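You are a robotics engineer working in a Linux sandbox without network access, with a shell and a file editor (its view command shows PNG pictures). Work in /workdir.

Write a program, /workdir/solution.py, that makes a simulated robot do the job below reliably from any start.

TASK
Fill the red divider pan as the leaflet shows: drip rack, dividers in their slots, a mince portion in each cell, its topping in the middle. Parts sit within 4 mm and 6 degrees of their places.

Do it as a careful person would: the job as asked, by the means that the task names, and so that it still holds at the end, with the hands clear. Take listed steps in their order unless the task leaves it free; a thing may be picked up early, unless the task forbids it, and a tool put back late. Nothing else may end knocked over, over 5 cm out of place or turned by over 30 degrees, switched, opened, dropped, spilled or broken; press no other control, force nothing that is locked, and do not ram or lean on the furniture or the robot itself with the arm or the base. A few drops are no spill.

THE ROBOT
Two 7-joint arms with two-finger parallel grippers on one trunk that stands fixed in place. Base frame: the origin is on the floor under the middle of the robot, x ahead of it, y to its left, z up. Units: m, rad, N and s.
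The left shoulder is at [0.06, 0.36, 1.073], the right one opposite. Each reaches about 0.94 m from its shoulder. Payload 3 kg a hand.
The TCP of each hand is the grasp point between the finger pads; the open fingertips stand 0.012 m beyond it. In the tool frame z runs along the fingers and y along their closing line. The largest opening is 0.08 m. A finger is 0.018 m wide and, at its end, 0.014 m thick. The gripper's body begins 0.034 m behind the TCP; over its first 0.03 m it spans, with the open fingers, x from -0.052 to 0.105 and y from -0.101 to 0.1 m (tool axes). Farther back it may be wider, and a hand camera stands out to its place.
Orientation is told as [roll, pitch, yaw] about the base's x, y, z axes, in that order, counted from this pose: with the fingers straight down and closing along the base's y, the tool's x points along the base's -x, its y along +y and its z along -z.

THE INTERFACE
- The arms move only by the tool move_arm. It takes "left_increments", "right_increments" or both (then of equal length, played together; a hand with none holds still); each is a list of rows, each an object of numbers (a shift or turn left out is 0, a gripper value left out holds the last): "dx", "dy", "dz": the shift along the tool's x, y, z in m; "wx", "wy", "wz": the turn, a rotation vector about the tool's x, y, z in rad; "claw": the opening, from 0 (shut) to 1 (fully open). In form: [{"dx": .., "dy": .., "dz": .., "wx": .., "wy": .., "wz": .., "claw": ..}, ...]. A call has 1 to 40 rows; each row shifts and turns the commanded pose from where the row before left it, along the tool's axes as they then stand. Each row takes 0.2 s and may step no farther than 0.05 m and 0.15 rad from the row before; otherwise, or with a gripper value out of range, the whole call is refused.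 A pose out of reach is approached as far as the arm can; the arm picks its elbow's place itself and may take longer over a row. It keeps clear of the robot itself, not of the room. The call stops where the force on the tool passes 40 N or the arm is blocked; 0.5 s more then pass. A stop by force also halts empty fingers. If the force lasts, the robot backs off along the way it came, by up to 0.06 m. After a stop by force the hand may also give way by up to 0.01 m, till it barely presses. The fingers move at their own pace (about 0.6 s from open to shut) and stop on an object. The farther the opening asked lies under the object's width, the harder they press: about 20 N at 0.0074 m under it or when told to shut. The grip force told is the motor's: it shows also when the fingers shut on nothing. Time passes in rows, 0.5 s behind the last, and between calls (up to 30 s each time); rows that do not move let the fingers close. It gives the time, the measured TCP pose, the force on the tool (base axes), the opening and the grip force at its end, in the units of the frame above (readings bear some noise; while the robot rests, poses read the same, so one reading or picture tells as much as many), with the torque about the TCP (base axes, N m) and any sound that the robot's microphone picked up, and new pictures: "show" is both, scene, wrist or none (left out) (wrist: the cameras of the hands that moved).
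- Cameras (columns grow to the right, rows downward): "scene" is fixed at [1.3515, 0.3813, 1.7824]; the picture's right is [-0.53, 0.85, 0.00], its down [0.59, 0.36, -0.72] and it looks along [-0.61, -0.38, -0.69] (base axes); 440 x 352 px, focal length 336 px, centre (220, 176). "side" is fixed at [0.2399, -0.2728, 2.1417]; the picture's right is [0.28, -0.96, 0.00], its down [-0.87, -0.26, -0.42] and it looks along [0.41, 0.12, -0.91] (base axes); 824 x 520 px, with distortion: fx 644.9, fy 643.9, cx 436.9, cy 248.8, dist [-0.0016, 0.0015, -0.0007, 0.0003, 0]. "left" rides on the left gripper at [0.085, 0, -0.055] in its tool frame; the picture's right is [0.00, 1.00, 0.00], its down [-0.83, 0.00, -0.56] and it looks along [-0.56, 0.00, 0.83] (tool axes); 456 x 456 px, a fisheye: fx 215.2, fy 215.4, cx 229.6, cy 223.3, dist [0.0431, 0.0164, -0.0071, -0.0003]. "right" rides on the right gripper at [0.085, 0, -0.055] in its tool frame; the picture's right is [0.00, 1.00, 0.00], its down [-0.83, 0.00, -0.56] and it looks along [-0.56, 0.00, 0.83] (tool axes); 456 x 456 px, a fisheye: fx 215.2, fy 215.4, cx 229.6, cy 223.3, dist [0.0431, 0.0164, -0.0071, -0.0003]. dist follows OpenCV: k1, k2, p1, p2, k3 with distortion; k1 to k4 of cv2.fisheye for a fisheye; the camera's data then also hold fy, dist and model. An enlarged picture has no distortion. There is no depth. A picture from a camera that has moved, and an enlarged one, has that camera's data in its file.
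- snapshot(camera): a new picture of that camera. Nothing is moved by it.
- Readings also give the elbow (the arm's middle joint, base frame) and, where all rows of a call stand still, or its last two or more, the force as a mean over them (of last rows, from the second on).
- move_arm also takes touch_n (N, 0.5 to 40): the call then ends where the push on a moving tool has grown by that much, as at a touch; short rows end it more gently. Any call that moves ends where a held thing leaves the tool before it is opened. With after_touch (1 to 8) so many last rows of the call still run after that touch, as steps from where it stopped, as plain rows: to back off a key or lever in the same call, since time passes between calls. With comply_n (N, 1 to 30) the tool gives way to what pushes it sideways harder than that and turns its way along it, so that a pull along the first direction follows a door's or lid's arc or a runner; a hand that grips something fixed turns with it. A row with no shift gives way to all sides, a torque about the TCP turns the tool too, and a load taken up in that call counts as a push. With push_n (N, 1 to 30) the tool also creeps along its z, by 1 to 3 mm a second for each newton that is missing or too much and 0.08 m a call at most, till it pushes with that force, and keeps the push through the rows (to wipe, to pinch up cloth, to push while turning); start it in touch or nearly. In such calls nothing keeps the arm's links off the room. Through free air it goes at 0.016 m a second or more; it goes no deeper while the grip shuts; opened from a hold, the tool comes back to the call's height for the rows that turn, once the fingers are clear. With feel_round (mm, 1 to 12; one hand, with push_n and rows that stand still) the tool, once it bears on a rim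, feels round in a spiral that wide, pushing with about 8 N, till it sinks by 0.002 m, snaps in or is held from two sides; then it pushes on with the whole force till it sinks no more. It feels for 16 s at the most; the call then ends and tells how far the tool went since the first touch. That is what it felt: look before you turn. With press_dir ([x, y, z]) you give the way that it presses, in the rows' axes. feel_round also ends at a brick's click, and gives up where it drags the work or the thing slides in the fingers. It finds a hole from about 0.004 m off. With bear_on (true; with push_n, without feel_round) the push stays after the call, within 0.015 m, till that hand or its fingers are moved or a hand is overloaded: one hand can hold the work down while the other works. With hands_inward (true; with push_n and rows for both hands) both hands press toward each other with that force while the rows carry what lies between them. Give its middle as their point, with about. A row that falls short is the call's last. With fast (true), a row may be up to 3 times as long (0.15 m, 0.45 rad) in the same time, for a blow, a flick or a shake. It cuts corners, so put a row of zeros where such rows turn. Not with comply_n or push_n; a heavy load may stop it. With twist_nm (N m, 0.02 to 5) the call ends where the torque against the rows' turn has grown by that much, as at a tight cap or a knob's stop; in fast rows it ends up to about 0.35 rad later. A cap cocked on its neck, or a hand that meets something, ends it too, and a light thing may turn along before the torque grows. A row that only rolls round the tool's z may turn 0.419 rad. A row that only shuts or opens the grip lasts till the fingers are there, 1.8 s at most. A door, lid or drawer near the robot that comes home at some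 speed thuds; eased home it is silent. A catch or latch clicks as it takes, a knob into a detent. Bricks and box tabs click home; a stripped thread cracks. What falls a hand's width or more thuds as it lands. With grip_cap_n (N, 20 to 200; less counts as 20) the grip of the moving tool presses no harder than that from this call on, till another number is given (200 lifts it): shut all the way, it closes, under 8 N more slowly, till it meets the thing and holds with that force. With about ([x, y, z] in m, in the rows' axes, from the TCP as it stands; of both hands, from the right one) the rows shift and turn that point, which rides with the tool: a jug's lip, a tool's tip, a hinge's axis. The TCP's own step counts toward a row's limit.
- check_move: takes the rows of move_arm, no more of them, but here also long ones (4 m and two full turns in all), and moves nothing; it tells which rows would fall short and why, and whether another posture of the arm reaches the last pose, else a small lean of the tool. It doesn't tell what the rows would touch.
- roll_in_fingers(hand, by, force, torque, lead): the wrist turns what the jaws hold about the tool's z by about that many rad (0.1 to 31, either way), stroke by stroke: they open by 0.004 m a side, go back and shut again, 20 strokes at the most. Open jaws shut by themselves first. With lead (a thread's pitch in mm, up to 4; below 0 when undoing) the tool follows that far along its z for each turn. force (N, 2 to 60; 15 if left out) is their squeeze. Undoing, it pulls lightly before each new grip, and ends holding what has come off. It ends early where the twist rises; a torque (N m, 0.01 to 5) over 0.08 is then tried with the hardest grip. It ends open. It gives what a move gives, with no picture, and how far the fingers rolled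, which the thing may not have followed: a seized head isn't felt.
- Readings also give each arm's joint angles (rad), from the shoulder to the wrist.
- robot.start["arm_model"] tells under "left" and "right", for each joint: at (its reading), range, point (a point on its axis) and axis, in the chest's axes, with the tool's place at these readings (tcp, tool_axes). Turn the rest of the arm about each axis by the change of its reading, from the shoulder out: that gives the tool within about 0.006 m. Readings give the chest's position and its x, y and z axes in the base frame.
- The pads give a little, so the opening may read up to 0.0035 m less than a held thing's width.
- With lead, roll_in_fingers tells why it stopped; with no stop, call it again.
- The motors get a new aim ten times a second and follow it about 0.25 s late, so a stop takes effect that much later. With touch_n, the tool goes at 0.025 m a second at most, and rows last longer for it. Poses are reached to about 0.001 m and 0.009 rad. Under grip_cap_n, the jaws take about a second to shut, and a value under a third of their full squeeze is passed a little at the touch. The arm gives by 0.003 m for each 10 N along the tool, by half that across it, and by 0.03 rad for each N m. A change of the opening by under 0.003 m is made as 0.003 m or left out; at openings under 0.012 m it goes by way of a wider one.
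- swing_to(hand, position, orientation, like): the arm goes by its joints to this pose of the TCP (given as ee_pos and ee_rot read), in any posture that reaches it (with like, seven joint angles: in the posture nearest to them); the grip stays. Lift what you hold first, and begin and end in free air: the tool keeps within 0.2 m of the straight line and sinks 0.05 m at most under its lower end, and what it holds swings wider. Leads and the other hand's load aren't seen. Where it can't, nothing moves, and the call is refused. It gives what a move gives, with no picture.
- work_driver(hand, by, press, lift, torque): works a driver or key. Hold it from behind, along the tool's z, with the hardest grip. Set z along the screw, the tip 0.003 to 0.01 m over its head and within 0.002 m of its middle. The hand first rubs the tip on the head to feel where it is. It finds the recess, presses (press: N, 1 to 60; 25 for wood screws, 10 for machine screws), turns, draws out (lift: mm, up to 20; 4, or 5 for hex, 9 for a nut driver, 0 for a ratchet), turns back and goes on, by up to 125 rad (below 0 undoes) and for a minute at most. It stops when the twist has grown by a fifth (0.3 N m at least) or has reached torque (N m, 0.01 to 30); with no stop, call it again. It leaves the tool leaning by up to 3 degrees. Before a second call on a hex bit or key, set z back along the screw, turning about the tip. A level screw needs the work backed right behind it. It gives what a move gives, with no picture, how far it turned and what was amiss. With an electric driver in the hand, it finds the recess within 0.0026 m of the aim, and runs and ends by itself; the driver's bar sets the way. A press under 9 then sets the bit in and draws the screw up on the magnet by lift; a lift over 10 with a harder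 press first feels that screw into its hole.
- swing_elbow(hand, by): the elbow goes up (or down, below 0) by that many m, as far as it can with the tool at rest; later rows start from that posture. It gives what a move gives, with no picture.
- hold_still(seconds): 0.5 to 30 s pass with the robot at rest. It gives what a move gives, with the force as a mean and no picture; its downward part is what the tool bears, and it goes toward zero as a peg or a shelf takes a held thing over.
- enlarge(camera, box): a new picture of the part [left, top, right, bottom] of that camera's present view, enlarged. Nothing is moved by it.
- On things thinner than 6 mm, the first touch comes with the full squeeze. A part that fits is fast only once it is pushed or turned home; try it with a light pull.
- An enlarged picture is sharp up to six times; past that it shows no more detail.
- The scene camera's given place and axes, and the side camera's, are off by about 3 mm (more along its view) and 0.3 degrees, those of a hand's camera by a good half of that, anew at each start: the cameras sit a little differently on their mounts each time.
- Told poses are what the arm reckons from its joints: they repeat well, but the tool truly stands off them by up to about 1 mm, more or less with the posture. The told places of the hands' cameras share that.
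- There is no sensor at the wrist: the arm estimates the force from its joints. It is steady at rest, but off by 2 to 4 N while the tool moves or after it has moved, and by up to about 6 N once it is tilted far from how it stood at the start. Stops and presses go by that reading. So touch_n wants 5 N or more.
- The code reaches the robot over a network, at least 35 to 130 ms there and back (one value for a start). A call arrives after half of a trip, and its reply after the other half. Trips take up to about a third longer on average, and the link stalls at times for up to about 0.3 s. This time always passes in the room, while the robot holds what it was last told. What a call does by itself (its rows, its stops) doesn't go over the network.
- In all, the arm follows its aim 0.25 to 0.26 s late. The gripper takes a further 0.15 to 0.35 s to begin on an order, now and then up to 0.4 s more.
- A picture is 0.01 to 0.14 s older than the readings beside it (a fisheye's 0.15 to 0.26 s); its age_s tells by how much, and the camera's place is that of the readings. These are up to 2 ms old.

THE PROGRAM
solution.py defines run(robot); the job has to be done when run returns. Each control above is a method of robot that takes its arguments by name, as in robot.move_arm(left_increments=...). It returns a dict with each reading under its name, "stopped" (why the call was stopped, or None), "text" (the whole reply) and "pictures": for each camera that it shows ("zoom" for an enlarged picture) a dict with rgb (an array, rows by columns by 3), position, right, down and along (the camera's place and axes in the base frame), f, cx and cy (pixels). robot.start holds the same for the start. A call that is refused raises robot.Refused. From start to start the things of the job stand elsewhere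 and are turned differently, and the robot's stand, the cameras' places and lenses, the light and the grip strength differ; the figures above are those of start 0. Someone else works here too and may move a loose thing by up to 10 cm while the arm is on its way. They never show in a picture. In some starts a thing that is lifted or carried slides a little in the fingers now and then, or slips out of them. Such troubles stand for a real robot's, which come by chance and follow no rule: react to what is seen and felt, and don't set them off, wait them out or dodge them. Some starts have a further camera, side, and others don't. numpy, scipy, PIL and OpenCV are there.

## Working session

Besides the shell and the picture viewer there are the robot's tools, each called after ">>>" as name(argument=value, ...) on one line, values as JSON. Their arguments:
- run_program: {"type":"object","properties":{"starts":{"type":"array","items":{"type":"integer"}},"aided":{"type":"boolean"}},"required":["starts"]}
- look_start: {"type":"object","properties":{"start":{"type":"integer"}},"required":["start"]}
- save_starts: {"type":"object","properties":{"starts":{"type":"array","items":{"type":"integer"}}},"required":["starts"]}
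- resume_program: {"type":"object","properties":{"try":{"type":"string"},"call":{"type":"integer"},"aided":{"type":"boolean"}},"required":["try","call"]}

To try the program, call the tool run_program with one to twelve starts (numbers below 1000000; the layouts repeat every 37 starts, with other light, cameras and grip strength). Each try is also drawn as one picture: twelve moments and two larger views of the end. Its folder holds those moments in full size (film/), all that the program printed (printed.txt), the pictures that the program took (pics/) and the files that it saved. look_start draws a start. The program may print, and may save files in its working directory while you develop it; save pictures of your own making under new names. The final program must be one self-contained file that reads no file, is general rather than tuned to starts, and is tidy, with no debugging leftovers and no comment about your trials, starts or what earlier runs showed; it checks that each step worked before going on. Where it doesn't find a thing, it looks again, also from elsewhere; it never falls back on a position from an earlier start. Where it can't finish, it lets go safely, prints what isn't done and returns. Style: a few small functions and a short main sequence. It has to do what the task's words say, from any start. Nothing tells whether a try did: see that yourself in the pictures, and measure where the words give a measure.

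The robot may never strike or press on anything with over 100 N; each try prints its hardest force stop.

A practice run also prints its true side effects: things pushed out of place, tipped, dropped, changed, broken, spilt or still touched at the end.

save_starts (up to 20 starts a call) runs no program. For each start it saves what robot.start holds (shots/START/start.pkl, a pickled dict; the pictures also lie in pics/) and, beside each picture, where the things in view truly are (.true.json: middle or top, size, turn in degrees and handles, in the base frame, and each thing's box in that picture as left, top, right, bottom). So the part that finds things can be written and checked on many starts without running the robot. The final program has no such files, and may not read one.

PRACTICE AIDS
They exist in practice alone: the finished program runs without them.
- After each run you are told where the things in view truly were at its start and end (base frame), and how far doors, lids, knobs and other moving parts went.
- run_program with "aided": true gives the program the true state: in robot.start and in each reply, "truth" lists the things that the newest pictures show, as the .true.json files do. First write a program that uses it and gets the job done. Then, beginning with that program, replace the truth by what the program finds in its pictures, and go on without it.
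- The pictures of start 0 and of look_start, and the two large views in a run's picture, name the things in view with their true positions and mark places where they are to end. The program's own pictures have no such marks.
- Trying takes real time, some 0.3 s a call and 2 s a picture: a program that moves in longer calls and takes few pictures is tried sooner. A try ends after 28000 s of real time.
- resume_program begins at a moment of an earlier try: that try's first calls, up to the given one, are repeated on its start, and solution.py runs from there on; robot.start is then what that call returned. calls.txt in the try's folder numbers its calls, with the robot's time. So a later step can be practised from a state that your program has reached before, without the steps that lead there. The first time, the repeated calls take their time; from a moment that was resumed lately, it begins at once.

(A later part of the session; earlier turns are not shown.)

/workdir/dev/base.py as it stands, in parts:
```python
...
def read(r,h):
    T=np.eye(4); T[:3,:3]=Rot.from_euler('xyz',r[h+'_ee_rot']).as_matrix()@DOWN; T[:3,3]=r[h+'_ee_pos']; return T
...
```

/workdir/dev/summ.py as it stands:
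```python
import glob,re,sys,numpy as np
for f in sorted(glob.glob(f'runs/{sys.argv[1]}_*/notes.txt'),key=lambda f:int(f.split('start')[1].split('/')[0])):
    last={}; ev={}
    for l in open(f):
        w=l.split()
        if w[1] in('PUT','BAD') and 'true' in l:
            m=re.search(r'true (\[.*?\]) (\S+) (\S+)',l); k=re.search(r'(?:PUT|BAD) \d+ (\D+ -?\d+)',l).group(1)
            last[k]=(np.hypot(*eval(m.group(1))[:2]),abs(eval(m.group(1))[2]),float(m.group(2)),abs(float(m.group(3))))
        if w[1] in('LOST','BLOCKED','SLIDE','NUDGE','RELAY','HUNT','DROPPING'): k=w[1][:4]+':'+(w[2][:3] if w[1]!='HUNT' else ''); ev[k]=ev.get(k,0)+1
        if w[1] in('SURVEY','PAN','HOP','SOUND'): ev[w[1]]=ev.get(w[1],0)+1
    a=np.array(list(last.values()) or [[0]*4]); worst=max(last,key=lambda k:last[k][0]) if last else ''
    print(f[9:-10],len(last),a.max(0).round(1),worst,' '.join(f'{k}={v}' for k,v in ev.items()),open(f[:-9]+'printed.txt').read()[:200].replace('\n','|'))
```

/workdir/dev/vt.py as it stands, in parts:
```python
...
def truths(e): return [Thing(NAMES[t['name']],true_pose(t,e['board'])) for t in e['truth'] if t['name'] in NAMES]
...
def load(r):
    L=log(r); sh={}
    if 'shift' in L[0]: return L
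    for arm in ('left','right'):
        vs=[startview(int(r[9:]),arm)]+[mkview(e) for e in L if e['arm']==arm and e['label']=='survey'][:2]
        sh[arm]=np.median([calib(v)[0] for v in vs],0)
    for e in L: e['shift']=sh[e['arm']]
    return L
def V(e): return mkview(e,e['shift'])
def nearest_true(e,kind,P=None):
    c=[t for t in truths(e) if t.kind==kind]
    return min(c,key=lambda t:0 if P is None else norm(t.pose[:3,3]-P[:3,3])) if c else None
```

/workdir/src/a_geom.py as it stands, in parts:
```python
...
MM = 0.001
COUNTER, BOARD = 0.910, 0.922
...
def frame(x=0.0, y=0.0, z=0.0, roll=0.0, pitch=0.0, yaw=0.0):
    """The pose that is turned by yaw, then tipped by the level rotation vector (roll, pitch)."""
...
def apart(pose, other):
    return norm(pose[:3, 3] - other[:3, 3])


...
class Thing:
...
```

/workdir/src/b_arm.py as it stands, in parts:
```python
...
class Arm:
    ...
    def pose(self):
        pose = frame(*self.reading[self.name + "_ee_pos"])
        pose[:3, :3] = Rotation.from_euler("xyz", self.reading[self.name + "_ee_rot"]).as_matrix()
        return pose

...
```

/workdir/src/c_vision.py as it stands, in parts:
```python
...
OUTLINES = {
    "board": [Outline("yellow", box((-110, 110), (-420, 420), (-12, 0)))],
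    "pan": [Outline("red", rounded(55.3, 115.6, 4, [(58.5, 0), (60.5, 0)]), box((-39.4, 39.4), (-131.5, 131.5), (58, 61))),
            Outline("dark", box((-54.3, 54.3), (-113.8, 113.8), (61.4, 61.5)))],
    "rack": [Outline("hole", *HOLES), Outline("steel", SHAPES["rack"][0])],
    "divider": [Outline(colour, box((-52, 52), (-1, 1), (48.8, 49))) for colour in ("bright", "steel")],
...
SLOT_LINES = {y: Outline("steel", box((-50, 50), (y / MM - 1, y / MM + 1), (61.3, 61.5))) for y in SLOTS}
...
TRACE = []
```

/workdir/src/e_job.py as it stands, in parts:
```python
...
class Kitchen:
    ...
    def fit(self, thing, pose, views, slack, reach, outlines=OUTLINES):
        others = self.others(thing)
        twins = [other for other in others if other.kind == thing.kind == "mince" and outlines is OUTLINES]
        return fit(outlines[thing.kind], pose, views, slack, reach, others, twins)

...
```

```bash
cd /workdir; python dev/summ.py 043; head -90 runs/043_start98/notes.txt | cut -c1-190
```

```text
start95 12 [2.3 0.3 0.  1. ] mince 82 SURVEY=7 BLOC:div=10 PAN=4 RELA:div=1 LOST:div=1 HUNT:=3 HOP=1 RELA:min=1 LOST:min=2 SLID:min=4 RELA:oni=1 
start96 12 [2.1 0.3 0.  0. ] divider -54 SURVEY=1 SLID:min=4 NUDG:gre=1 NUDG:egg=1 
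start97 12 [2.5 0.3 0.  1. ] mince -82 SURVEY=2 SLID:min=2 
start98 8 [43.5 11.  26.   1. ] mince -28 SURVEY=29 PAN=13 HOP=1 LOST:div=1 HUNT:=3 SLID:fal=2 BLOC:min=99 RELA:min=14 LOST:min=16 SLID:min=9 Not done: the mince at +28 mm along the pan isn't at its place|Not done: the mince at -82 mm along the pan isn't at its place|Not done: the onion at +82 mm along the pan isn't at its place|Not done: t
start99 12 [2.1 0.3 0.  0. ] mince -28 SURVEY=1 SLID:min=5 PAN=1 NUDG:gre=1 NUDG:egg=1 NUDG:ora=1 
start100 12 [1.8 0.3 0.  1. ] mince -82 SURVEY=1 HOP=2 PAN=1 SLID:min=3 NUDG:ora=1 
start101 12 [2.5 0.3 0.  1. ] mince 28 SURVEY=1 SLID:min=3 NUDG:gre=2 
start102 12 [2.1 0.3 0.  1. ] mince 82 SURVEY=1 SLID:min=2 PAN=1 NUDG:egg=1 
start103 12 [2.7 0.3 0.  1. ] green pepper 28 SURVEY=2 SLID:min=4 PAN=1 
start104 12 [3.  0.3 0.  0. ] mince 28 SURVEY=12 PAN=3 SLID:min=3 NUDG:gre=1 HOP=1 NUDG:ora=1 
start105 12 [1.8 0.3 0.  1. ] mince 28 SURVEY=2 SLID:min=2 PAN=1 RELA:min=1 HOP=5 NUDG:ora=1 
start106 12 [2.  0.3 0.  1. ] mince 82 SURVEY=3 LOST:rac=1 LOST:div=1 HUNT:=3 SLID:fal=2 SLID:min=2 PAN=1 NUDG:egg=1 NUDG:ora=1 
22 SURVEY 5 missing []
22    divider err[43.1, -19.7, 0.7] tilt 0/0 yaw 0.2
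22    divider err[-44.8, -14.8, 0.5] tilt 0/0 yaw 4.2
22    divider err[-0.1, 50.5, 0.6] tilt 0/0 yaw 0.1
22    mince err[-0.4, -4.1, -4.4] tilt 10/0 yaw 0.9
22    mince err[1.0, -0.9, 1.5] tilt 6/0 yaw -1.5
48 pre 6 rack 0.8 err[1.0, 0.6, 0.8] tilt 0/0 yaw 0.2
52 pinch left 7.8 24.7 lean [0.0, -10.0, 0.0]
58 held 7 0.79 [-0.3, 1.5, 0.1] [1.0, -0.0, 0.0] err[-0.1, 1.3, 0.8] tilt 0/0 yaw -0.3
58 pan True 0.71 [0.23, 0.31] err[1.3, 0.7, 0.0] tilt 0/0 yaw -0.1
76 PUT 8 rack 0 0.86 [1.7, 0.3, 1.0] [-0.0, -0.0, -0.0] true [2.0, 0.0, 0.0] 0 0
83 pre 9 divider 0.52 err[43.1, -19.7, 0.7] tilt 0/0 yaw 0.2
86 pinch left 1.8 25.1 lean [0.0, 0.0, -89.0]
95 held 10 None [-0.0, -0.0, 0.0] [-0.0, 0.0, 0.0] err[-48.6, -0.2, 4.3] tilt 0/5 yaw 0.9
102 PAN False None [8.75, -3.45] err[-0.1, 19.6, 0.0] tilt 0/0 yaw 0.2
111 held 12 None [-0.0, -0.0, -0.0] [0.0, -0.0, -0.0] err[-47.2, 0.9, 7.3] tilt 0/9 yaw 0.9
116 STOP  the held thing left the tool; the [756.1, 142.7, 1145.6] 0.0 18.0
116 HOP False left [0.215, 0.515, 0.216, 1.204, -0.372, 1.337, -1.716]
118 PAN False None [0.81, -0.75] err[-0.3, 18.8, 0.0] tilt 0/0 yaw 0.6
121 LOST divider
127 BAD 14 divider 54 0.19 unseen true [-97.0, -84.5, -4.0] 67 -43
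166 pre 20 fallen divider 0.77 err[-0.2, 0.3, 0.7] tilt 39/67 yaw -6.3
166 HUNT 20 0.77 ('fallen divider', 'err[-0.2, 0.3, 0.7] tilt 39/67 yaw -6.3')
166 SURVEY 20 missing []
166    pan err[1.1, 18.4, 0.0] tilt 0/0 yaw 0.5
166    orange pepper err[1.7, 1.6, -3.2] tilt 41/31 yaw 0.0
166    fallen divider err[-0.2, 0.3, 0.7] tilt 39/67 yaw -6.3
172 pre 21 divider 0.6 err[0.1, 1.8, 0.4] tilt 0/0 yaw 0.1
176 pinch left 1.8 25.5 lean [0.0, 0.0, -90.0]
184 held 22 None [0.0, 0.0, -0.0] [0.0, -0.0, -0.0] err[-1.8, -0.6, 5.8] tilt 0/1 yaw 0.4
191 PAN False None [-0.56, -0.13] err[0.6, 18.3, 0.0] tilt 0/0 yaw 0.5
200 held 24 None [0.0, 0.0, 0.0] [0.0, -0.0, 0.0] err[-1.4, 0.3, 5.6] tilt 0/1 yaw 0.5
208 PAN False None [-0.44, 0.58] err[0.1, 18.9, 0.0] tilt 0/0 yaw 0.5
216 held 26 None [0.0, -0.0, -0.0] [-0.0, -0.0, 0.0] err[-1.9, -0.2, 6.1] tilt 0/1 yaw 0.2
224 PAN False None [0.06, -0.38] err[0.2, 18.5, 0.0] tilt 0/0 yaw 0.6
233 held 28 None [0.0, -0.0, -0.0] [-0.0, -0.0, -0.0] err[-2.0, -0.1, 6.1] tilt 0/1 yaw 0.1
240 PAN False None [-0.21, 0.18] err[-0.0, 18.7, 0.0] tilt 0/0 yaw 0.5
249 held 30 None [0.0, 0.0, 0.0] [-0.0, -0.0, -0.0] err[-2.4, -0.2, 10.6] tilt 0/1 yaw 0.0
249 pan True 0.48 [0.0, 0.0] err[-0.0, 18.7, 0.0] tilt 0/0 yaw 0.5
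256 STOP  the force on the tool changed by  [798.5, 235.3, 993.4] 1.3 25.0
257 STOP  the force on the tool changed by  [798.6, 235.0, 993.4] 1.3 24.8
269 PUT 31 divider 54 0.93 [0.9, -0.1, -0.8] [0.0, -1.0, 0.0] true [1.0, 18.5, 0.0] 0 1
275 pre 32 divider 0.7 err[0.7, 2.1, 0.4] tilt 0/0 yaw 0.7
279 pinch left 1.8 24.9 lean [-10.0, -0.0, -89.0]
288 held 33 None [-0.0, 0.0, -0.0] [0.0, 0.0, 0.0] err[-2.5, 0.5, 0.9] tilt 0/0 yaw 0.1
295 PAN False None [0.66, 0.03] err[0.7, 19.1, 0.0] tilt 0/0 yaw 0.3
304 held 35 None [0.0, 0.0, -0.0] [0.0, 0.0, 0.0] err[-2.4, 0.2, 0.8] tilt 0/0 yaw -0.1
311 PAN False None [0.12, 0.18] err[0.9, 19.2, 0.0] tilt 0/0 yaw 0.4
320 held 37 None [-0.0, -0.0, 0.0] [-0.0, 0.0, 0.0] err[-1.6, 0.0, 0.6] tilt 0/0 yaw 0.3
328 PAN False None [0.17, -0.14] err[1.0, 19.1, 0.0] tilt 0/0 yaw 0.3
337 held 39 None [-0.0, -0.0, 0.0] [-0.0, 0.0, 0.0] err[-1.4, -0.6, 4.7] tilt 0/1 yaw -0.1
344 PAN False None [0.19, -0.04] err[1.2, 19.1, 0.0] tilt 0/0 yaw 0.5
353 held 41 None [-0.0, -0.0, -0.0] [-0.0, 0.0, -0.0] err[-1.6, -0.0, 4.6] tilt 0/1 yaw 0.4
353 pan True 0.45 [0.0, 0.0] err[1.2, 19.1, 0.0] tilt 0/0 yaw 0.5
372 PUT 42 divider 0 0.91 [1.1, -0.4, -2.1] [0.0, -1.0, 1.0] true [1.0, 18.0, 0.0] 0 0
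376 pre 43 fallen divider 0.74 err[0.7, -3.7, 8.3] tilt 16/90 yaw -1.0
376 SLIDE fallen divider [0.0, -138.0]
428 pre 46 fallen divider 0.77 err[1.0, 0.8, 0.0] tilt 0/90 yaw -0.4
428 HUNT 46 0.77 ('fallen divider', 'err[1.0, 0.8, 0.0] tilt 0/90 yaw -0.4')
432 pre 47 fallen divider 0.78 err[0.9, 0.9, 0.0] tilt 0/90 yaw 0.1
432 SLIDE fallen divider [0.0, -138.0]
482 pre 50 fallen divider 0.79 err[0.5, -0.4, 0.0] tilt 0/90 yaw 0.4
482 HUNT 50 0.79 ('fallen divider', 'err[0.5, -0.4, 0.0] tilt 0/90 yaw 0.4')
492 pre 51 fallen divider 0.7 err[-0.2, 0.2, 0.0] tilt 0/90 yaw 0.2
492 TOP -1 [-0.68, 0.14, -0.6, -0.07] {'f': 571.1, 'cx': 226.6, 'cy': 245.8} (456, 456, 3)
498 STOP  the force on the tool changed by  [693.5, 6.2, 935.4] 64.5 0.0
499 pinch left 47.9 24.3 lean [0.0, 0.0, 56.0]
517 pinch right 2.0 24.9 lean [45.0, -0.0, 180.0]
519 TAKE_FROM True right
528 pinch left 1.8 24.8 lean [-45.0, 0.0, -90.0]
530 TAKE_FROM True left
543 held 54 None [0.0, 0.0, 0.0] [-0.0, 0.0, 0.0] err[-0.3, -0.4, 0.7] tilt 0/0 yaw 0.5
546 PAN False None [0.22, -1.66] err[0.2, 18.6, 0.0] tilt 0/0 yaw -0.1
551 held 56 None [-0.0, -0.0, -0.0] [-0.0, 0.0, 0.0] err[-0.9, 0.1, 1.2] tilt 1/0 yaw -0.1
551 pan True 0.57 [-1.71, 0.32] err[-1.5, 19.0, 0.0] tilt 0/0 yaw -0.0
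565 PUT 57 divider -54 0.91 [0.3, 0.0, -0.0] [-0.0, 0.0, 0.0] true [0.6, 18.5, 0.0] 0 1
571 pre 58 mince 0.81 err[0.2, -0.3, -0.0] tilt 0/0 yaw 0.2
577 pinch left 45.8 5.0 lean [-2.0, -40.0, 177.0]
584 held 59 0.59 [-0.1, -0.0, 1.3] [0.0, 0.0, 0.0] err[-0.5, -0.2, 0.4] tilt 0/1 yaw -0.2
584 pan True 0.62 [-0.74, -0.75] err[-0.7, 17.6, 0.0] tilt 0/0 yaw 1.0
587 STOP  the force on the tool changed by  [800.4, 256.4, 1048.4] 45.8 5.6
588 STOP  the force on the tool changed by  [800.1, 256.3, 1047.8] 45.9 5.7
588 BLOCKED mince [0.71, -3.79, 20.39]
591 held 60 0.68 [-0.0, 0.0, 0.8] [-0.0, 0.0, -0.0] err[-0.3, -0.3, 0.0] tilt 0/1 yaw 0.2
591 pan True 0.61 [0.04, -0.08] err[-0.7, 17.5, 0.0] tilt 0/0 yaw 1.0
593 STOP  the force on the tool changed by  [799.2, 257.8, 1046.9] 45.9 5.4
594 STOP  the force on the tool changed by  [799.5, 257.7, 1046.1] 45.8 5.2
594 BLOCKED mince [0.05, -3.83, 18.69]
597 held 61 0.68 [0.0, 0.0, 3.4] [-0.0, -0.0, -0.0] err[-1.0, 0.3, 0.0] tilt 0/1 yaw 0.1
597 pan True 0.62 [0.2, -0.0] err[-0.5, 17.5, 0.0] tilt 0/0 yaw 0.8
```

```bash
cd /workdir; cat dev/logs.py; cat dev/vt.py | head -60; cat dev/holdertest.py; python dev/logs.py 043_start98 0 1 2 3 4 5
```

```text
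import pickle,glob,cv2,numpy as np
def log(run):
    f=glob.glob(f'/workdir/runs/{run}/log.pk?')[0]
    if f.endswith('l'): L=pickle.load(open(f,'rb'))
    else:
        L=[]; h=open(f,'rb')
        while h.peek(1): L.append(pickle.load(h))
    for e in L:
        e['pic']['rgb']=cv2.imdecode(e['pic']['rgb'],1)
    return L
def sheet(ims,cols,out='/workdir/out/a.png',sc=1):
    ims=[cv2.resize(np.ascontiguousarray(i),None,fx=sc,fy=sc,interpolation=cv2.INTER_CUBIC if sc>1 else cv2.INTER_AREA) for i in ims]
    h,w=max(i.shape[0] for i in ims),max(i.shape[1] for i in ims)
    ims=[np.pad(i,((0,h-i.shape[0]),(0,w-i.shape[1]),(0,0))) for i in ims]
    while len(ims)%cols: ims.append(np.zeros_like(ims[0]))
    cv2.imwrite(out,np.vstack([np.hstack(ims[i:i+cols]) for i in range(0,len(ims),cols)])[:,:,::-1])
def tag(im,t):
    im=im.copy(); cv2.putText(im,t,(3,14),0,.45,(255,255,0),1); return im
if __name__=='__main__':
    import sys
    L=log(sys.argv[1])
    if len(sys.argv)==2: print(' '.join(f"{i}:{e['label']}-{(e['kind'] or '')[:3]}" for i,e in enumerate(L)))
    else: sheet([tag(L[int(i)]['pic']['rgb'][30:380],f"{i} {L[int(i)]['label']} {L[int(i)]['kind']}") for i in sys.argv[2:]],4)
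import sys,time; sys.path.insert(0,'/workdir/dev')
import numpy as np
np.set_printoptions(precision=2,suppress=True,linewidth=200)
from logs import *
for f in ('src/a_geom.py','src/b_arm.py','src/c_vision.py','src/d_plan.py','src/e_job.py','dev/aidlib.py'): exec(open('/workdir/'+f).read())
RUNS=['011_start0','011_start1','011_start3']+['012_start%d'%s for s in (2,4,7,9,12,14,15,17,21,27,31,36)]
def mkview(e,shift=None):
    v=View(e['pic'],e['pose'],e['gap'])
    if shift is not None: v.eye=v.eye+e['pose'][:3,:3]@shift
    return v
def truths(e): return [Thing(NAMES[t['name']],true_pose(t,e['board'])) for t in e['truth'] if t['name'] in NAMES]
def draw(view,n=1,sc=3,pad=25,size=None,text='',gamma=.75):
    tr=[t for t in TRACE if t[0] is view][-n:]
    if not tr: return np.zeros((50,50,3),np.uint8)
    uv=np.vstack([view.project(t[1]) for t in tr]); lo=np.maximum(uv.min(0)-pad,0).astype(int); hi=np.minimum(uv.max(0)+pad,455).astype(int)
    if size:
        c=(lo+hi)//2; h=max(hi-lo)//2; lo=np.maximum(c-h,0); hi=np.minimum(c+h,455); sc=size/max(hi-lo)
    im=cv2.resize(view.lens['rgb'][lo[1]:hi[1],lo[0]:hi[0]],None,fx=sc,fy=sc,interpolation=cv2.INTER_CUBIC); im=(255*(im/255.)**gamma).astype(np.uint8)
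    for t in tr:
        a=(view.project(t[1])+.5-lo)*sc; b=(view.project(t[1]+t[2]*t[3][:,None])+.5-lo)*sc
        for p,q,c in zip(a,b,t[4]):
            cv2.circle(im,tuple(np.int32(p)),1,(0,255,255) if c>.3 else (0,90,255) if c>.08 else (255,0,255),-1)
            if c>.08: cv2.line(im,tuple(np.int32(p)),tuple(np.int32(q)),(255,255,255),1)
    return tag(im,text)
def err(P,Q,kind):
    o=unframe(inv(Q)@P); o[5]=0 if kind in TOPPINGS else wrapped(o[5],np.pi)
    c=np.array([[0,0,HEIGHT.get(kind,.011)/2]])
    return np.r_[(apply(inv(Q)@P,c)-c)[0]/MM,np.degrees(o[3:])]
import common
def startview(s,arm):
    st=common.start(s); P=frame(*st[arm+'_ee_pos']); P[:3,:3]=Rotation.from_euler('xyz',st[arm+'_ee_rot']).as_matrix()
    return View(st['pictures'][arm],P,st[arm+'_finger_gap'])
def calib(v):
    keep=v.fingers; v.fingers=v.fingers[4:]
    P,q=fit(FINGERS,v.hand,[v],(2,2,2,.01,.01,.01),.003); v.fingers=keep
    return -(inv(v.hand)@P)[:3,3],q
def load(r):
    L=log(r); sh={}
    if 'shift' in L[0]: return L
    for arm in ('left','right'):
        vs=[startview(int(r[9:]),arm)]+[mkview(e) for e in L if e['arm']==arm and e['label']=='survey'][:2]
        sh[arm]=np.median([calib(v)[0] for v in vs],0)
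    for e in L: e['shift']=sh[e['arm']]
    return L
def V(e): return mkview(e,e['shift'])
def nearest_true(e,kind,P=None):
    c=[t for t in truths(e) if t.kind==kind]
    return min(c,key=lambda t:0 if P is None else norm(t.pose[:3,3]-P[:3,3])) if c else None
exec(open('/workdir/dev/vt.py').read())
import glob,pickle
top=OUTLINES['divider'][0].parts
VAR={'steel':OUTLINES['divider'],'bright':[Outline('bright',*top)],'both':[Outline('bright',*top),Outline('steel',*top)],
     'top+dark':[Outline('dark',*SHAPES['divider']),Outline('steel',*top)]}
R={k:[] for k in VAR}
for d in sorted(glob.glob('runs/0[12]*_start*')):
    r=d[5:]
    if int(r[:3])<18 or not glob.glob(d+'/log.pks'): continue
    L=load(r); i=0; n=0
    while i<len(L)-4 and n<4:
        if all(e['label']=='survey' for e in L[i:i+4]):
            views=[V(e) for e in L[i:i+4]]; board=L[i+4]['board']; T=[t for e in L[i:i+4] for t in truths(e)]
            things=[t for t in T if t.kind=='pan'][:1]
            for x,y in HOLDERS:
                P=board@frame(x,y,yaw=np.pi/2); full=[t for t in T if t.kind=='divider' and apart(t.pose,P)<.01]
                vs=sorted(views,key=lambda v:norm(v.eye-P[:3,3]))[:2]
                for k,o in VAR.items():
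                    TRACE.clear(); Q,q=fit(o,P,vs,SLACK['divider'][0],.003,things); R[k].append((bool(full),q,*(err(Q,full[0].pose,'divider')[:3] if full else (0,0,0))))
            i+=4; n+=1
        else: i+=1
for k,r in R.items():
    r=np.array(r); f=r[:,0]>0; print(k,f.sum(),(~f).sum(),'full',np.percentile(r[f,1],[0,1,5,50]),'empty',np.percentile(r[~f,1],[50,95,99,100]),r[f,2:].mean(0),r[f,2:].std(0))
```

View /workdir/out/a.png

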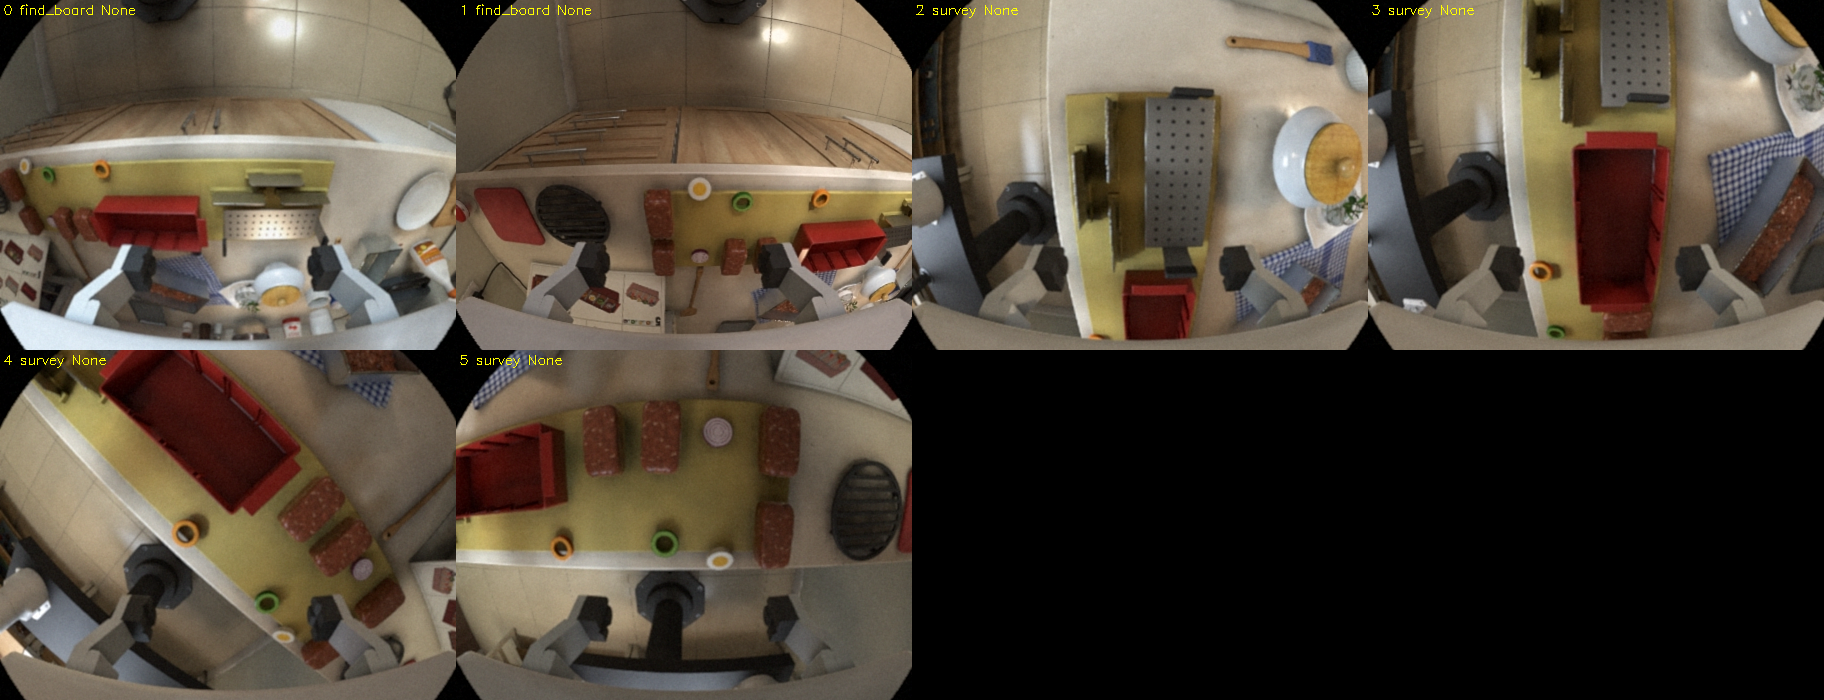

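```bash
cd /workdir; cat > dev/t_pan.py <<'EOF'
exec(open('/workdir/dev/vt.py').read())
import glob
R={'inspect':[], 'put':[], 'check_pan':[]}
for d in sorted(glob.glob('runs/043_start*'))+sorted(glob.glob('runs/041_start8*')):
    r=d[5:]
    if r=='043_start98': continue
    L=load(r)
    for i,e in enumerate(L):
        if e['label'] not in R or (e['label']!='check_pan' and i%3): continue
        T=nearest_true(e,'pan')
        pan=[p for k,p in e['things'] if k=='pan']
        if T is None or not pan or apart(T.pose,pan[0])>.004: continue
        if norm(e['pose'][:2,3]-pan[0][:2,3])>.2: continue
        v=V(e); pan=pan[0]
        slots=[SLOT_LINES[s[1]] for s in e['placed'] if s[0]=='divider']
        inside=[Thing(s[0],p) for s,p in e['placed'].items() if s[0]!='divider']
        held=[t for t in truths(e) if t.kind!='pan' and apart(t.pose,e['pose'])<.13 and t.pose[2,3]>BOARD+.06] if e['label']!='inspect' else []
        reach=.003 if e['label']=='put' else .006
        out=[]
        for y in (0,-.018,.018):
            TRACE.clear()
            P,q=fit(slots+OUTLINES['pan'],pan@frame(y=y),[v],(reach/MM,reach/MM,1,.2,.2,reach/MM/2),reach,inside+held)
            out+= [q,(inv(pan)@P)[1,3]/MM]
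        R[e['label']].append(out)
        if max(out[2],out[4])>out[0]-.03: print(r,i,e['label'],e['kind'],np.round(out,2))
for k,r in R.items():
    r=np.array(r); w=np.maximum(r[:,2],r[:,4]); print(k,len(r),'true',np.percentile(r[:,0],[0,5,50]),'wrong',np.percentile(w,[50,95,100]),'margin',np.percentile(r[:,0]-w,[0,1,5,50]))
EOF
time python dev/t_pan.py
```

```text
043_start95 96 put onion [  0.   0.   0. -18.   0.  18.]
inspect 102 true [0.73 0.78 0.89] wrong [0.54 0.61 0.66] margin [0.2  0.2  0.23 0.35]
put 55 true [0.   0.61 0.83] wrong [0.49 0.61 0.63] margin [0.   0.02 0.05 0.33]
check_pan 4 true [0.8  0.8  0.82] wrong [0.55 0.63 0.64] margin [0.21 0.21 0.21 0.26]
real	1m52.789s
user	1m50.468s
sys	0m2.359s
```

```bash
cd /workdir; grep -v "^[0-9]* \(pan\|held\|pinch\|pre\) " runs/043_start95/notes.txt | cut -c1-170 | head -90
```

```text
34 SURVEY 5 missing []
34    mince err[-0.1, 3.0, 1.9] tilt 0/0 yaw -0.5
34    egg err[2.8, 4.2, 2.9] tilt 24/23 yaw 0.0
88 PUT 8 rack 0 0.84 [1.2, -0.6, 0.3] [-0.0, 0.0, 0.0] true [1.1, 0.9, 0.0] 0 0
108 STOP  the force on the tool changed by  [823.9, 37.2, 1032.1] 1.5 36.5
109 STOP  the force on the tool changed by  [824.0, 38.4, 1030.1] 1.5 37.2
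110 STOP  the force on the tool changed by  [823.4, 38.5, 1029.2] 1.5 36.8
110 BLOCKED divider [-0.11, -5.1, 40.5]
118 PAN False None [4.14, -4.05] err[0.2, 0.5, 0.0] tilt 0/0 yaw -0.7
132 STOP  the force on the tool changed by  [828.7, 37.4, 1011.7] 1.9 37.2
133 STOP  the force on the tool changed by  [828.7, 37.5, 1011.5] 1.9 37.1
133 BLOCKED divider [-0.64, -0.43, 22.8]
143 STOP  the force on the tool changed by  [827.6, 40.9, 1013.5] 1.9 37.2
144 STOP  the force on the tool changed by  [827.0, 39.5, 1013.2] 1.9 36.6
145 STOP  the force on the tool changed by  [826.7, 39.3, 1012.8] 1.9 37.4
145 BLOCKED divider [0.36, 1.49, 24.1]
156 STOP  the force on the tool changed by  [827.8, 36.7, 1011.2] 1.9 36.9
157 STOP  the force on the tool changed by  [828.0, 36.9, 1011.4] 1.9 37.0
157 BLOCKED divider [0.08, 1.03, 22.7]
166 STOP  the force on the tool changed by  [827.8, 40.6, 1013.2] 1.9 36.9
168 STOP  the force on the tool changed by  [827.8, 41.1, 1013.6] 1.9 37.1
168 BLOCKED divider [0.04, 1.23, 24.9]
177 STOP  the force on the tool changed by  [832.0, 41.5, 1015.7] 1.9 37.0
178 STOP  the force on the tool changed by  [831.1, 41.3, 1015.9] 1.9 36.7
178 BLOCKED divider [0.26, 3.31, 27.2]
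187 STOP  the force on the tool changed by  [825.8, 40.8, 1013.7] 1.9 37.6
188 STOP  the force on the tool changed by  [825.3, 39.5, 1012.9] 1.9 36.9
189 STOP  the force on the tool changed by  [825.1, 38.8, 1012.0] 1.9 36.7
189 BLOCKED divider [0.26, 1.06, 23.3]
201 STOP  the force on the tool changed by  [679.8, 350.8, 988.8] 1.5 36.8
202 STOP  the force on the tool changed by  [679.9, 351.1, 988.3] 1.5 37.2
202 BLOCKED divider [0.14, -0.29, 15.98]
211 STOP  the force on the tool changed by  [681.2, 349.9, 991.3] 1.5 37.3
212 STOP  the force on the tool changed by  [681.0, 350.0, 991.3] 1.5 37.2
212 BLOCKED divider [-0.26, -1.45, 18.98]
221 STOP  the force on the tool changed by  [678.5, 349.8, 991.2] 1.5 36.8
222 STOP  the force on the tool changed by  [678.7, 349.9, 991.1] 1.5 36.8
222 BLOCKED divider [0.44, -1.43, 18.78]
231 STOP  the force on the tool changed by  [680.2, 348.3, 990.6] 1.5 37.3
233 STOP  the force on the tool changed by  [679.6, 350.7, 979.8] 1.5 37.5
234 STOP  the force on the tool changed by  [679.7, 350.8, 979.0] 1.5 36.9
237 RELAY divider
237 LOST divider
242 BAD 23 divider 54 0.21 unseen true [-244.1, -88.8, -13.0] 0 -3
306 HUNT 31 0.31
306 SURVEY 31 missing ['divider', 'divider', 'divider']
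306    mince err[-0.3, 4.0, 2.2] tilt 0/0 yaw 0.1
306    egg err[3.3, 5.8, 4.7] tilt 24/23 yaw 0.0
313 BAD 32 divider 54 0.21 unseen true [-244.1, -88.8, -13.0] 0 -3
394 HUNT 40 0.35
394 SURVEY 40 missing ['divider', 'divider', 'divider']
394    mince err[-0.5, 4.0, 2.1] tilt 0/0 yaw 0.5
394    mince err[1.1, 3.2, 1.7] tilt 0/0 yaw 1.0
394    green pepper err[1.6, 2.8, 1.5] tilt 0/0 yaw 0.0
394    egg err[2.2, 5.3, 3.2] tilt 25/23 yaw 0.0
407 BAD 41 divider 54 0.23 unseen true [-244.1, -88.8, -13.0] 0 -3
461 HUNT 47 0.58 ('divider', 'err[0.9, 0.3, -0.8] tilt 4/0 yaw -1.0')
461 SURVEY 47 missing []
461    mince err[-0.7, 2.8, 2.2] tilt 0/0 yaw -0.2
461    egg err[1.3, 3.3, 3.0] tilt 23/23 yaw 0.0
466 HOP True left [-1.278, 0.918, 1.377, 1.892, -0.241, 0.984, -1.52]
493 PUT 50 divider 54 0.87 [0.8, -0.1, -0.8] [0.0, -0.0, 0.0] true [0.8, -0.4, 0.0] 0 -1
521 PUT 53 divider 0 0.9 [0.0, -0.3, -1.3] [0.0, -0.0, 0.0] true [0.9, -1.1, 0.0] 0 0
550 PUT 56 divider -54 0.92 [0.6, -0.7, 0.2] [-0.0, 0.0, 0.0] true [1.2, 0.3, 0.0] 0 0
574 STOP  the force on the tool changed by  [686.5, 222.3, 962.6] 45.9 3.6
578 RELAY mince
595 STOP  the held thing left the tool; the [746.3, 196.6, 1000.2] 45.1 0.0
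598 LOST mince
606 BAD 60 mince 82 0.35 unseen true [-155.0, -62.6, -13.0] 0 -43
634 SURVEY 64 missing []
634    mince err[-0.3, 3.3, 1.8] tilt 0/0 yaw 0.6
634    egg err[0.4, 3.7, -1.0] tilt 31/23 yaw 0.0
634    onion err[-5.9, 3.5, -1.6] tilt 30/24 yaw 0.0
665 STOP  the held thing left the tool; the [834.2, 157.3, 1051.9] 44.0 0.1
668 LOST mince
674 BAD 66 mince 82 0.36 unseen true [-125.6, -15.6, -13.0] 0 8
708 SURVEY 70 missing []
708    mince err[-0.8, 2.7, 2.2] tilt 0/0 yaw 0.1
708    egg err[1.4, 2.9, 2.7] tilt 23/23 yaw 0.0
751 PUT 73 mince 82 0.84 [0.0, -1.5, 0.3] [-0.0, -0.0, 0.0] true [-0.4, -2.3, 0.0] 0 1
807 PUT 76 mince 28 0.74 [-2.0, 0.8, 0.1] [0.0, 0.0, 1.0] true [-2.0, 0.7, 0.0] 0 1
807 SLIDE mince [-0.61, -2.08]
833 PUT 77 mince 28 0.75 [-1.5, 0.6, 0.3] [0.0, 0.0, 1.0] true [-2.0, 0.7, 0.0] 0 1
847 SLIDE mince [-46.77, 27.0]
896 PAN False None [-2.13, 2.46] err[-1.2, 2.5, 0.0] tilt 0/0 yaw 0.1
906 PAN True 0.75 [2.05, 1.6] err[0.9, 4.2, 0.0] tilt 0/0 yaw 0.1
918 PUT 84 mince -28 0.75 [0.7, 1.4, 0.1] [0.0, 0.0, 0.0] true [1.2, 1.4, 0.0] 0 0
955 BAD 87 mince -82 0.87 [-1.3, 3.7, 0.2] [0.0, 0.0, 0.0] true [-1.5, 3.4, 0.0] 0 0
955 SLIDE mince [-3.66, -1.52]
976 PUT 88 mince -82 0.87 [-0.5, 2.1, 0.1] [0.0, 0.0, 0.0] true [-0.6, 2.3, 0.0] 0 0
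```

```bash
cd /workdir; grep -v "^[0-9]* \(pan\|held\|pinch\) " runs/043_start104/notes.txt | cut -c1-170 | head -70; grep -h -A1 NUDGE runs/043_*/notes.txt | grep -c NUDGE; for f in runs/043_*/notes.txt; do grep -E "NUDGE|(PUT|BAD) [0-9]+ (onion|green|egg|orange)" $f | grep -B1 -A1 NUDGE | grep -v "^--" | cut -c1-130; done; tail -qn1 runs/043_*/notes.txt
```

```text
35 SURVEY 5 missing []
61 pre 6 rack 0.88 err[0.2, 0.9, 0.1] tilt 1/0 yaw 0.1
91 PUT 8 rack 0 0.85 [-0.2, 0.1, -0.5] [0.0, 0.0, 0.0] true [-1.0, 0.0, 0.0] 0 0
97 pre 9 divider 0.65 err[-0.1, 1.5, 0.5] tilt 0/0 yaw 0.3
128 PUT 11 divider 54 0.92 [0.2, -0.0, -0.1] [0.0, -0.0, -0.0] true [1.0, 0.5, 0.0] 0 0
134 pre 12 divider 0.68 err[0.1, 1.6, 0.4] tilt 0/0 yaw 0.1
166 PUT 14 divider 0 0.92 [0.5, -0.0, -0.3] [0.0, -0.0, 0.0] true [1.0, 0.0, 0.0] 0 0
172 pre 15 divider 0.67 err[-0.3, 0.8, 0.4] tilt 0/0 yaw 0.4
204 PUT 17 divider -54 0.92 [0.5, 0.1, -0.3] [-0.0, -0.0, -0.0] true [1.0, 0.5, 0.0] 0 0
226 pre 18 mince 0.81 err[-1.4, 0.2, -0.2] tilt 0/0 yaw 0.8
239 PAN True 0.8 [-1.82, -2.01] err[-2.3, -0.6, 0.0] tilt 0/0 yaw 0.7
250 BAD 20 mince 82 0.77 [-2.2, -1.7, -0.0] [-0.0, 0.0, 1.0] true [-3.0, -2.5, 0.0] 0 1
250 SLIDE mince [2.18, 1.72]
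273 PUT 21 mince 82 0.87 [-0.5, -1.0, 0.2] [-0.0, -0.0, 1.0] true [-1.0, -1.5, 0.0] 0 0
288 pre 22 mince 0.81 err[-0.6, -0.4, 0.1] tilt 0/0 yaw 0.4
293 STOP  the held thing left the tool; the [771.8, -219.3, 960.9] 45.0 1.6
300 PAN True 0.83 [-2.6, -1.38] err[-2.6, 0.1, 0.0] tilt 0/0 yaw 0.2
310 PUT 24 mince 28 0.75 [-1.3, -0.0, -0.1] [-0.0, 0.0, 0.0] true [-3.0, 0.5, 0.0] 0 0
317 pre 25 mince 0.73 err[0.9, 0.8, -0.6] tilt 0/0 yaw 1.7
340 PUT 27 mince -28 0.65 [-0.2, 0.6, -0.1] [0.0, 0.0, 1.0] true [-2.0, 0.5, 0.0] 0 0
344 pre 28 mince 0.89 err[0.0, -0.1, 0.3] tilt 0/0 yaw 0.4
344 SLIDE mince [-27.0, -46.77]
373 pre 30 mince 0.82 err[-0.5, -1.4, -0.4] tilt 0/0 yaw -0.6
400 BAD 32 mince -82 0.73 [2.1, -1.6, -0.0] [-0.0, 0.0, 1.0] true [0.0, -1.5, 0.0] 0 1
400 SLIDE mince [-2.1, 1.58]
417 PUT 33 mince -82 0.73 [0.1, 0.0, -0.0] [-0.0, 0.0, 1.0] true [-2.0, 0.5, 0.0] 0 0
425 pre 34 onion 0.8 err[-0.3, -1.7, 0.1] tilt 0/0 yaw 0.0
453 PUT 36 onion 82 0.89 [0.8, 0.2, 0.0] [-0.0, -0.0, 0.0] true [1.0, -0.5, -0.3] 0 -0
467 pre 37 green pepper 0.87 err[-0.6, 2.0, 0.5] tilt 0/0 yaw 0.0
492 PUT 39 green pepper 28 0.8 [0.7, 1.6, -0.2] [-0.0, 0.0, 0.0] true [0.0, 0.5, -0.3] 0 -0
492 NUDGE green pepper [0.7, 1.64]
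511 PUT 40 green pepper 28 0.82 [-0.7, 0.4, -0.1] [-0.0, 0.0, 0.0] true [-2.0, -0.5, -0.3] 0 -0
517 pre 41 egg 0.4 err[0.9, 1.5, -0.1] tilt 19/20 yaw 0.0
544 SURVEY 45 missing []
561 pre 46 egg 0.38 err[0.8, 1.3, -0.3] tilt 19/20 yaw 0.0
590 SURVEY 50 missing []
605 pre 51 egg 0.39 err[1.2, 1.8, 0.0] tilt 20/20 yaw 0.0
639 SURVEY 55 missing []
639    egg err[-1.1, 0.5, -3.3] tilt 18/20 yaw 0.0
655 pre 56 egg 0.4 err[0.9, 1.3, -0.1] tilt 19/20 yaw 0.0
683 SURVEY 60 missing []
699 pre 61 egg 0.4 err[1.4, 1.7, -0.0] tilt 19/20 yaw 0.0
726 SURVEY 65 missing []
742 pre 66 egg 0.4 err[1.1, 1.5, -0.1] tilt 20/20 yaw 0.0
769 SURVEY 70 missing []
786 pre 71 egg 0.4 err[0.9, 1.4, -0.1] tilt 19/20 yaw 0.0
814 SURVEY 75 missing []
833 HOP True left [-2.0, -0.925, 2.34, 0.648, 0.529, 1.618, -2.45]
835 pre 76 egg 0.39 err[0.6, 2.4, -0.7] tilt 19/20 yaw 0.0
868 SURVEY 80 missing []
884 pre 81 egg 0.38 err[1.2, 1.6, 0.1] tilt 20/20 yaw 0.0
910 SURVEY 85 missing []
927 pre 86 egg 0.4 err[1.2, 1.5, -0.1] tilt 19/20 yaw 0.0
954 SURVEY 90 missing []
971 pre 91 egg 0.43 err[0.8, 1.5, -0.3] tilt 19/20 yaw 0.0
977 STOP  the held thing left the tool; the [585.7, -208.9, 950.1] 38.2 0.1
1008 SURVEY 95 missing []
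1033 pre 96 egg 0.6 err[0.4, 1.3, 0.6] tilt 0/0 yaw 0.0
1049 STOP  the force on the tool changed by  [744.6, 19.7, 992.2] 39.5 4.4
1058 PUT 98 egg -28 0.91 [1.0, 0.5, 0.2] [0.0, 0.0, 0.0] true [0.0, 0.5, -0.3] 0 0
1072 pre 99 orange pepper 0.73 err[-0.4, -1.2, 0.5] tilt 0/0 yaw 0.0
1078 STOP  the held thing left the tool; the [641.4, -133.5, 941.3] 36.9 22.2
1083 PAN True 0.78 [0.31, -2.72] err[0.2, -1.4, 0.0] tilt 0/0 yaw -0.0
1097 PUT 101 orange pepper -82 0.73 [2.0, -0.9, 0.0] [0.0, 0.0, 0.0] true [1.0, -0.5, -0.3] 0 -0
1097 NUDGE orange pepper [1.97, -0.93]
1116 PUT 102 orange pepper -82 0.75 [-0.4, -1.1, -0.0] [-0.0, 0.0, 0.0] true [-1.0, -0.5, -0.3] 0 -0
1121 PUT 103 onion 82 0.89 [0.7, 0.3, 0.1] [0.0, -0.0, 0.0] true [1.0, -0.5, -0.3] 0 -0
1125 PUT 104 green pepper 28 0.78 [-1.1, 0.2, -0.1] [-0.0, -0.0, 0.0] true [-2.0, -0.5, -0.3] 0 -0
1128 PUT 105 egg -28 0.9 [0.9, 0.5, 0.3] [0.0, 0.0, 0.0] true [0.0, 0.5, -0.3] 0 0
1136 cpu 89.6 233
14
551 PUT 48 orange pepper -82 0.77 [1.6, -0.2, 0.0] [-0.0, 0.0, 0.0] true [1.0, 0.5, -0.3] 0 -0
551 NUDGE orange pepper [1.6, -0.2]
578 PUT 49 orange pepper -82 0.76 [0.3, -0.3, 0.0] [0.0, 0.0, 0.0] true [-1.0, 0.5, -0.3] 0 -0
491 BAD 39 green pepper 28 0.82 [1.4, -4.4, -0.1] [0.0, 0.0, 0.0] true [0.0, -5.5, -0.3] 0 0
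491 NUDGE green pepper [1.37, -4.44]
538 BAD 40 green pepper 28 0.8 [-3.7, 0.2, -0.1] [-0.0, -0.0, 0.0] true [-5.0, -1.5, -0.3] 0 0
538 NUDGE green pepper [-3.65, 0.23]
586 PUT 41 green pepper 28 0.77 [-0.1, -0.2, -0.1] [-0.0, -0.0, 0.0] true [-1.0, -1.5, -0.3] 0 0
467 PUT 40 egg -28 0.93 [-1.0, 1.6, 0.2] [0.0, 0.0, 0.0] true [-0.5, 0.5, -0.3] 0 -0
467 NUDGE egg [-1.03, 1.61]
482 PUT 41 egg -28 0.93 [-0.1, 1.0, 0.2] [0.0, 0.0, 0.0] true [0.5, 0.5, -0.3] 0 -0
492 PUT 39 green pepper 28 0.8 [0.7, 1.6, -0.2] [-0.0, 0.0, 0.0] true [0.0, 0.5, -0.3] 0 -0
492 NUDGE green pepper [0.7, 1.64]
511 PUT 40 green pepper 28 0.82 [-0.7, 0.4, -0.1] [-0.0, 0.0, 0.0] true [-2.0, -0.5, -0.3] 0 -0
1097 PUT 101 orange pepper -82 0.73 [2.0, -0.9, 0.0] [0.0, 0.0, 0.0] true [1.0, -0.5, -0.3] 0 -0
1097 NUDGE orange pepper [1.97, -0.93]
1116 PUT 102 orange pepper -82 0.75 [-0.4, -1.1, -0.0] [-0.0, 0.0, 0.0] true [-1.0, -0.5, -0.3] 0 -0
561 PUT 50 orange pepper -82 0.82 [1.8, 1.6, -0.1] [-0.0, -0.0, 0.0] true [1.7, 1.5, -0.3] 0 -0
561 NUDGE orange pepper [1.79, 1.55]
583 PUT 51 orange pepper -82 0.81 [0.8, 0.6, -0.1] [-0.0, -0.0, 0.0] true [1.4, 0.1, -0.3] 0 -0
751 PUT 64 egg -28 0.93 [-1.3, 1.1, 0.2] [-0.0, 0.0, 0.0] true [0.1, 1.0, -0.3] 0 -0
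751 NUDGE egg [-1.32, 1.07]
770 PUT 65 egg -28 0.93 [-0.4, -0.2, 0.2] [-0.0, 0.0, 0.0] true [1.2, 0.2, -0.3] 0 -0
813 PUT 68 orange pepper -82 0.8 [0.3, 2.0, 0.0] [0.0, 0.0, 0.0] true [0.5, 1.1, -0.3] 0 0
813 NUDGE orange pepper [0.3, 2.01]
836 PUT 69 orange pepper -82 0.75 [0.3, 0.5, 0.0] [0.0, -0.0, 0.0] true [0.7, 0.1, -0.3] 0 0
459 PUT 40 green pepper 28 0.79 [-1.8, 0.8, -0.1] [0.0, -0.0, 0.0] true [-1.0, 0.5, -0.3] 0 -0
459 NUDGE green pepper [-1.85, 0.83]
473 PUT 41 green pepper 28 0.8 [-0.3, 0.6, -0.1] [0.0, 0.0, 0.0] true [1.0, -0.5, -0.3] 0 -0
516 BAD 44 egg -28 0.93 [2.6, 0.2, 0.2] [0.0, 0.0, 0.0] true [3.0, -0.5, -0.3] 0 0
516 NUDGE egg [2.62, 0.2]
547 PUT 45 egg -28 0.93 [1.8, 0.2, 0.2] [0.0, 0.0, 0.0] true [2.0, -0.5, -0.3] 0 0
471 PUT 40 green pepper 28 0.84 [0.2, 1.9, -0.1] [-0.0, 0.0, 0.0] true [0.0, 1.5, -0.3] 0 0
471 NUDGE green pepper [0.19, 1.9]
493 PUT 41 green pepper 28 0.82 [0.0, 0.5, -0.1] [-0.0, -0.0, 0.0] true [0.0, 0.5, -0.3] 0 0
534 PUT 44 egg -28 0.93 [0.5, -1.6, 0.2] [-0.0, 0.0, 0.0] true [0.0, -0.5, -0.3] 0 0
534 NUDGE egg [0.54, -1.6]
549 PUT 45 egg -28 0.93 [0.0, -0.2, 0.2] [0.0, 0.0, 0.0] true [-1.0, 0.5, -0.3] 0 0
585 PUT 49 orange pepper -82 0.71 [1.5, -1.4, 0.0] [-0.0, 0.0, 0.0] true [1.0, -0.5, -0.3] 0 -0
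585 NUDGE orange pepper [1.55, -1.44]
600 PUT 50 orange pepper -82 0.7 [0.6, -0.3, 0.0] [-0.0, -0.0, 0.0] true [0.0, 0.5, -0.3] 0 -0
597 cpu 43.62 224
681 cpu 53.26 221
541 cpu 43.56 223
662 cpu 50.73 224
1136 cpu 89.6 233
601 cpu 43.03 224
855 cpu 84.4 227
1265 cpu 133.54 234
595 cpu 47.55 224
590 cpu 48.23 222
3372 cpu 467.87 225
621 cpu 47.78 222
```

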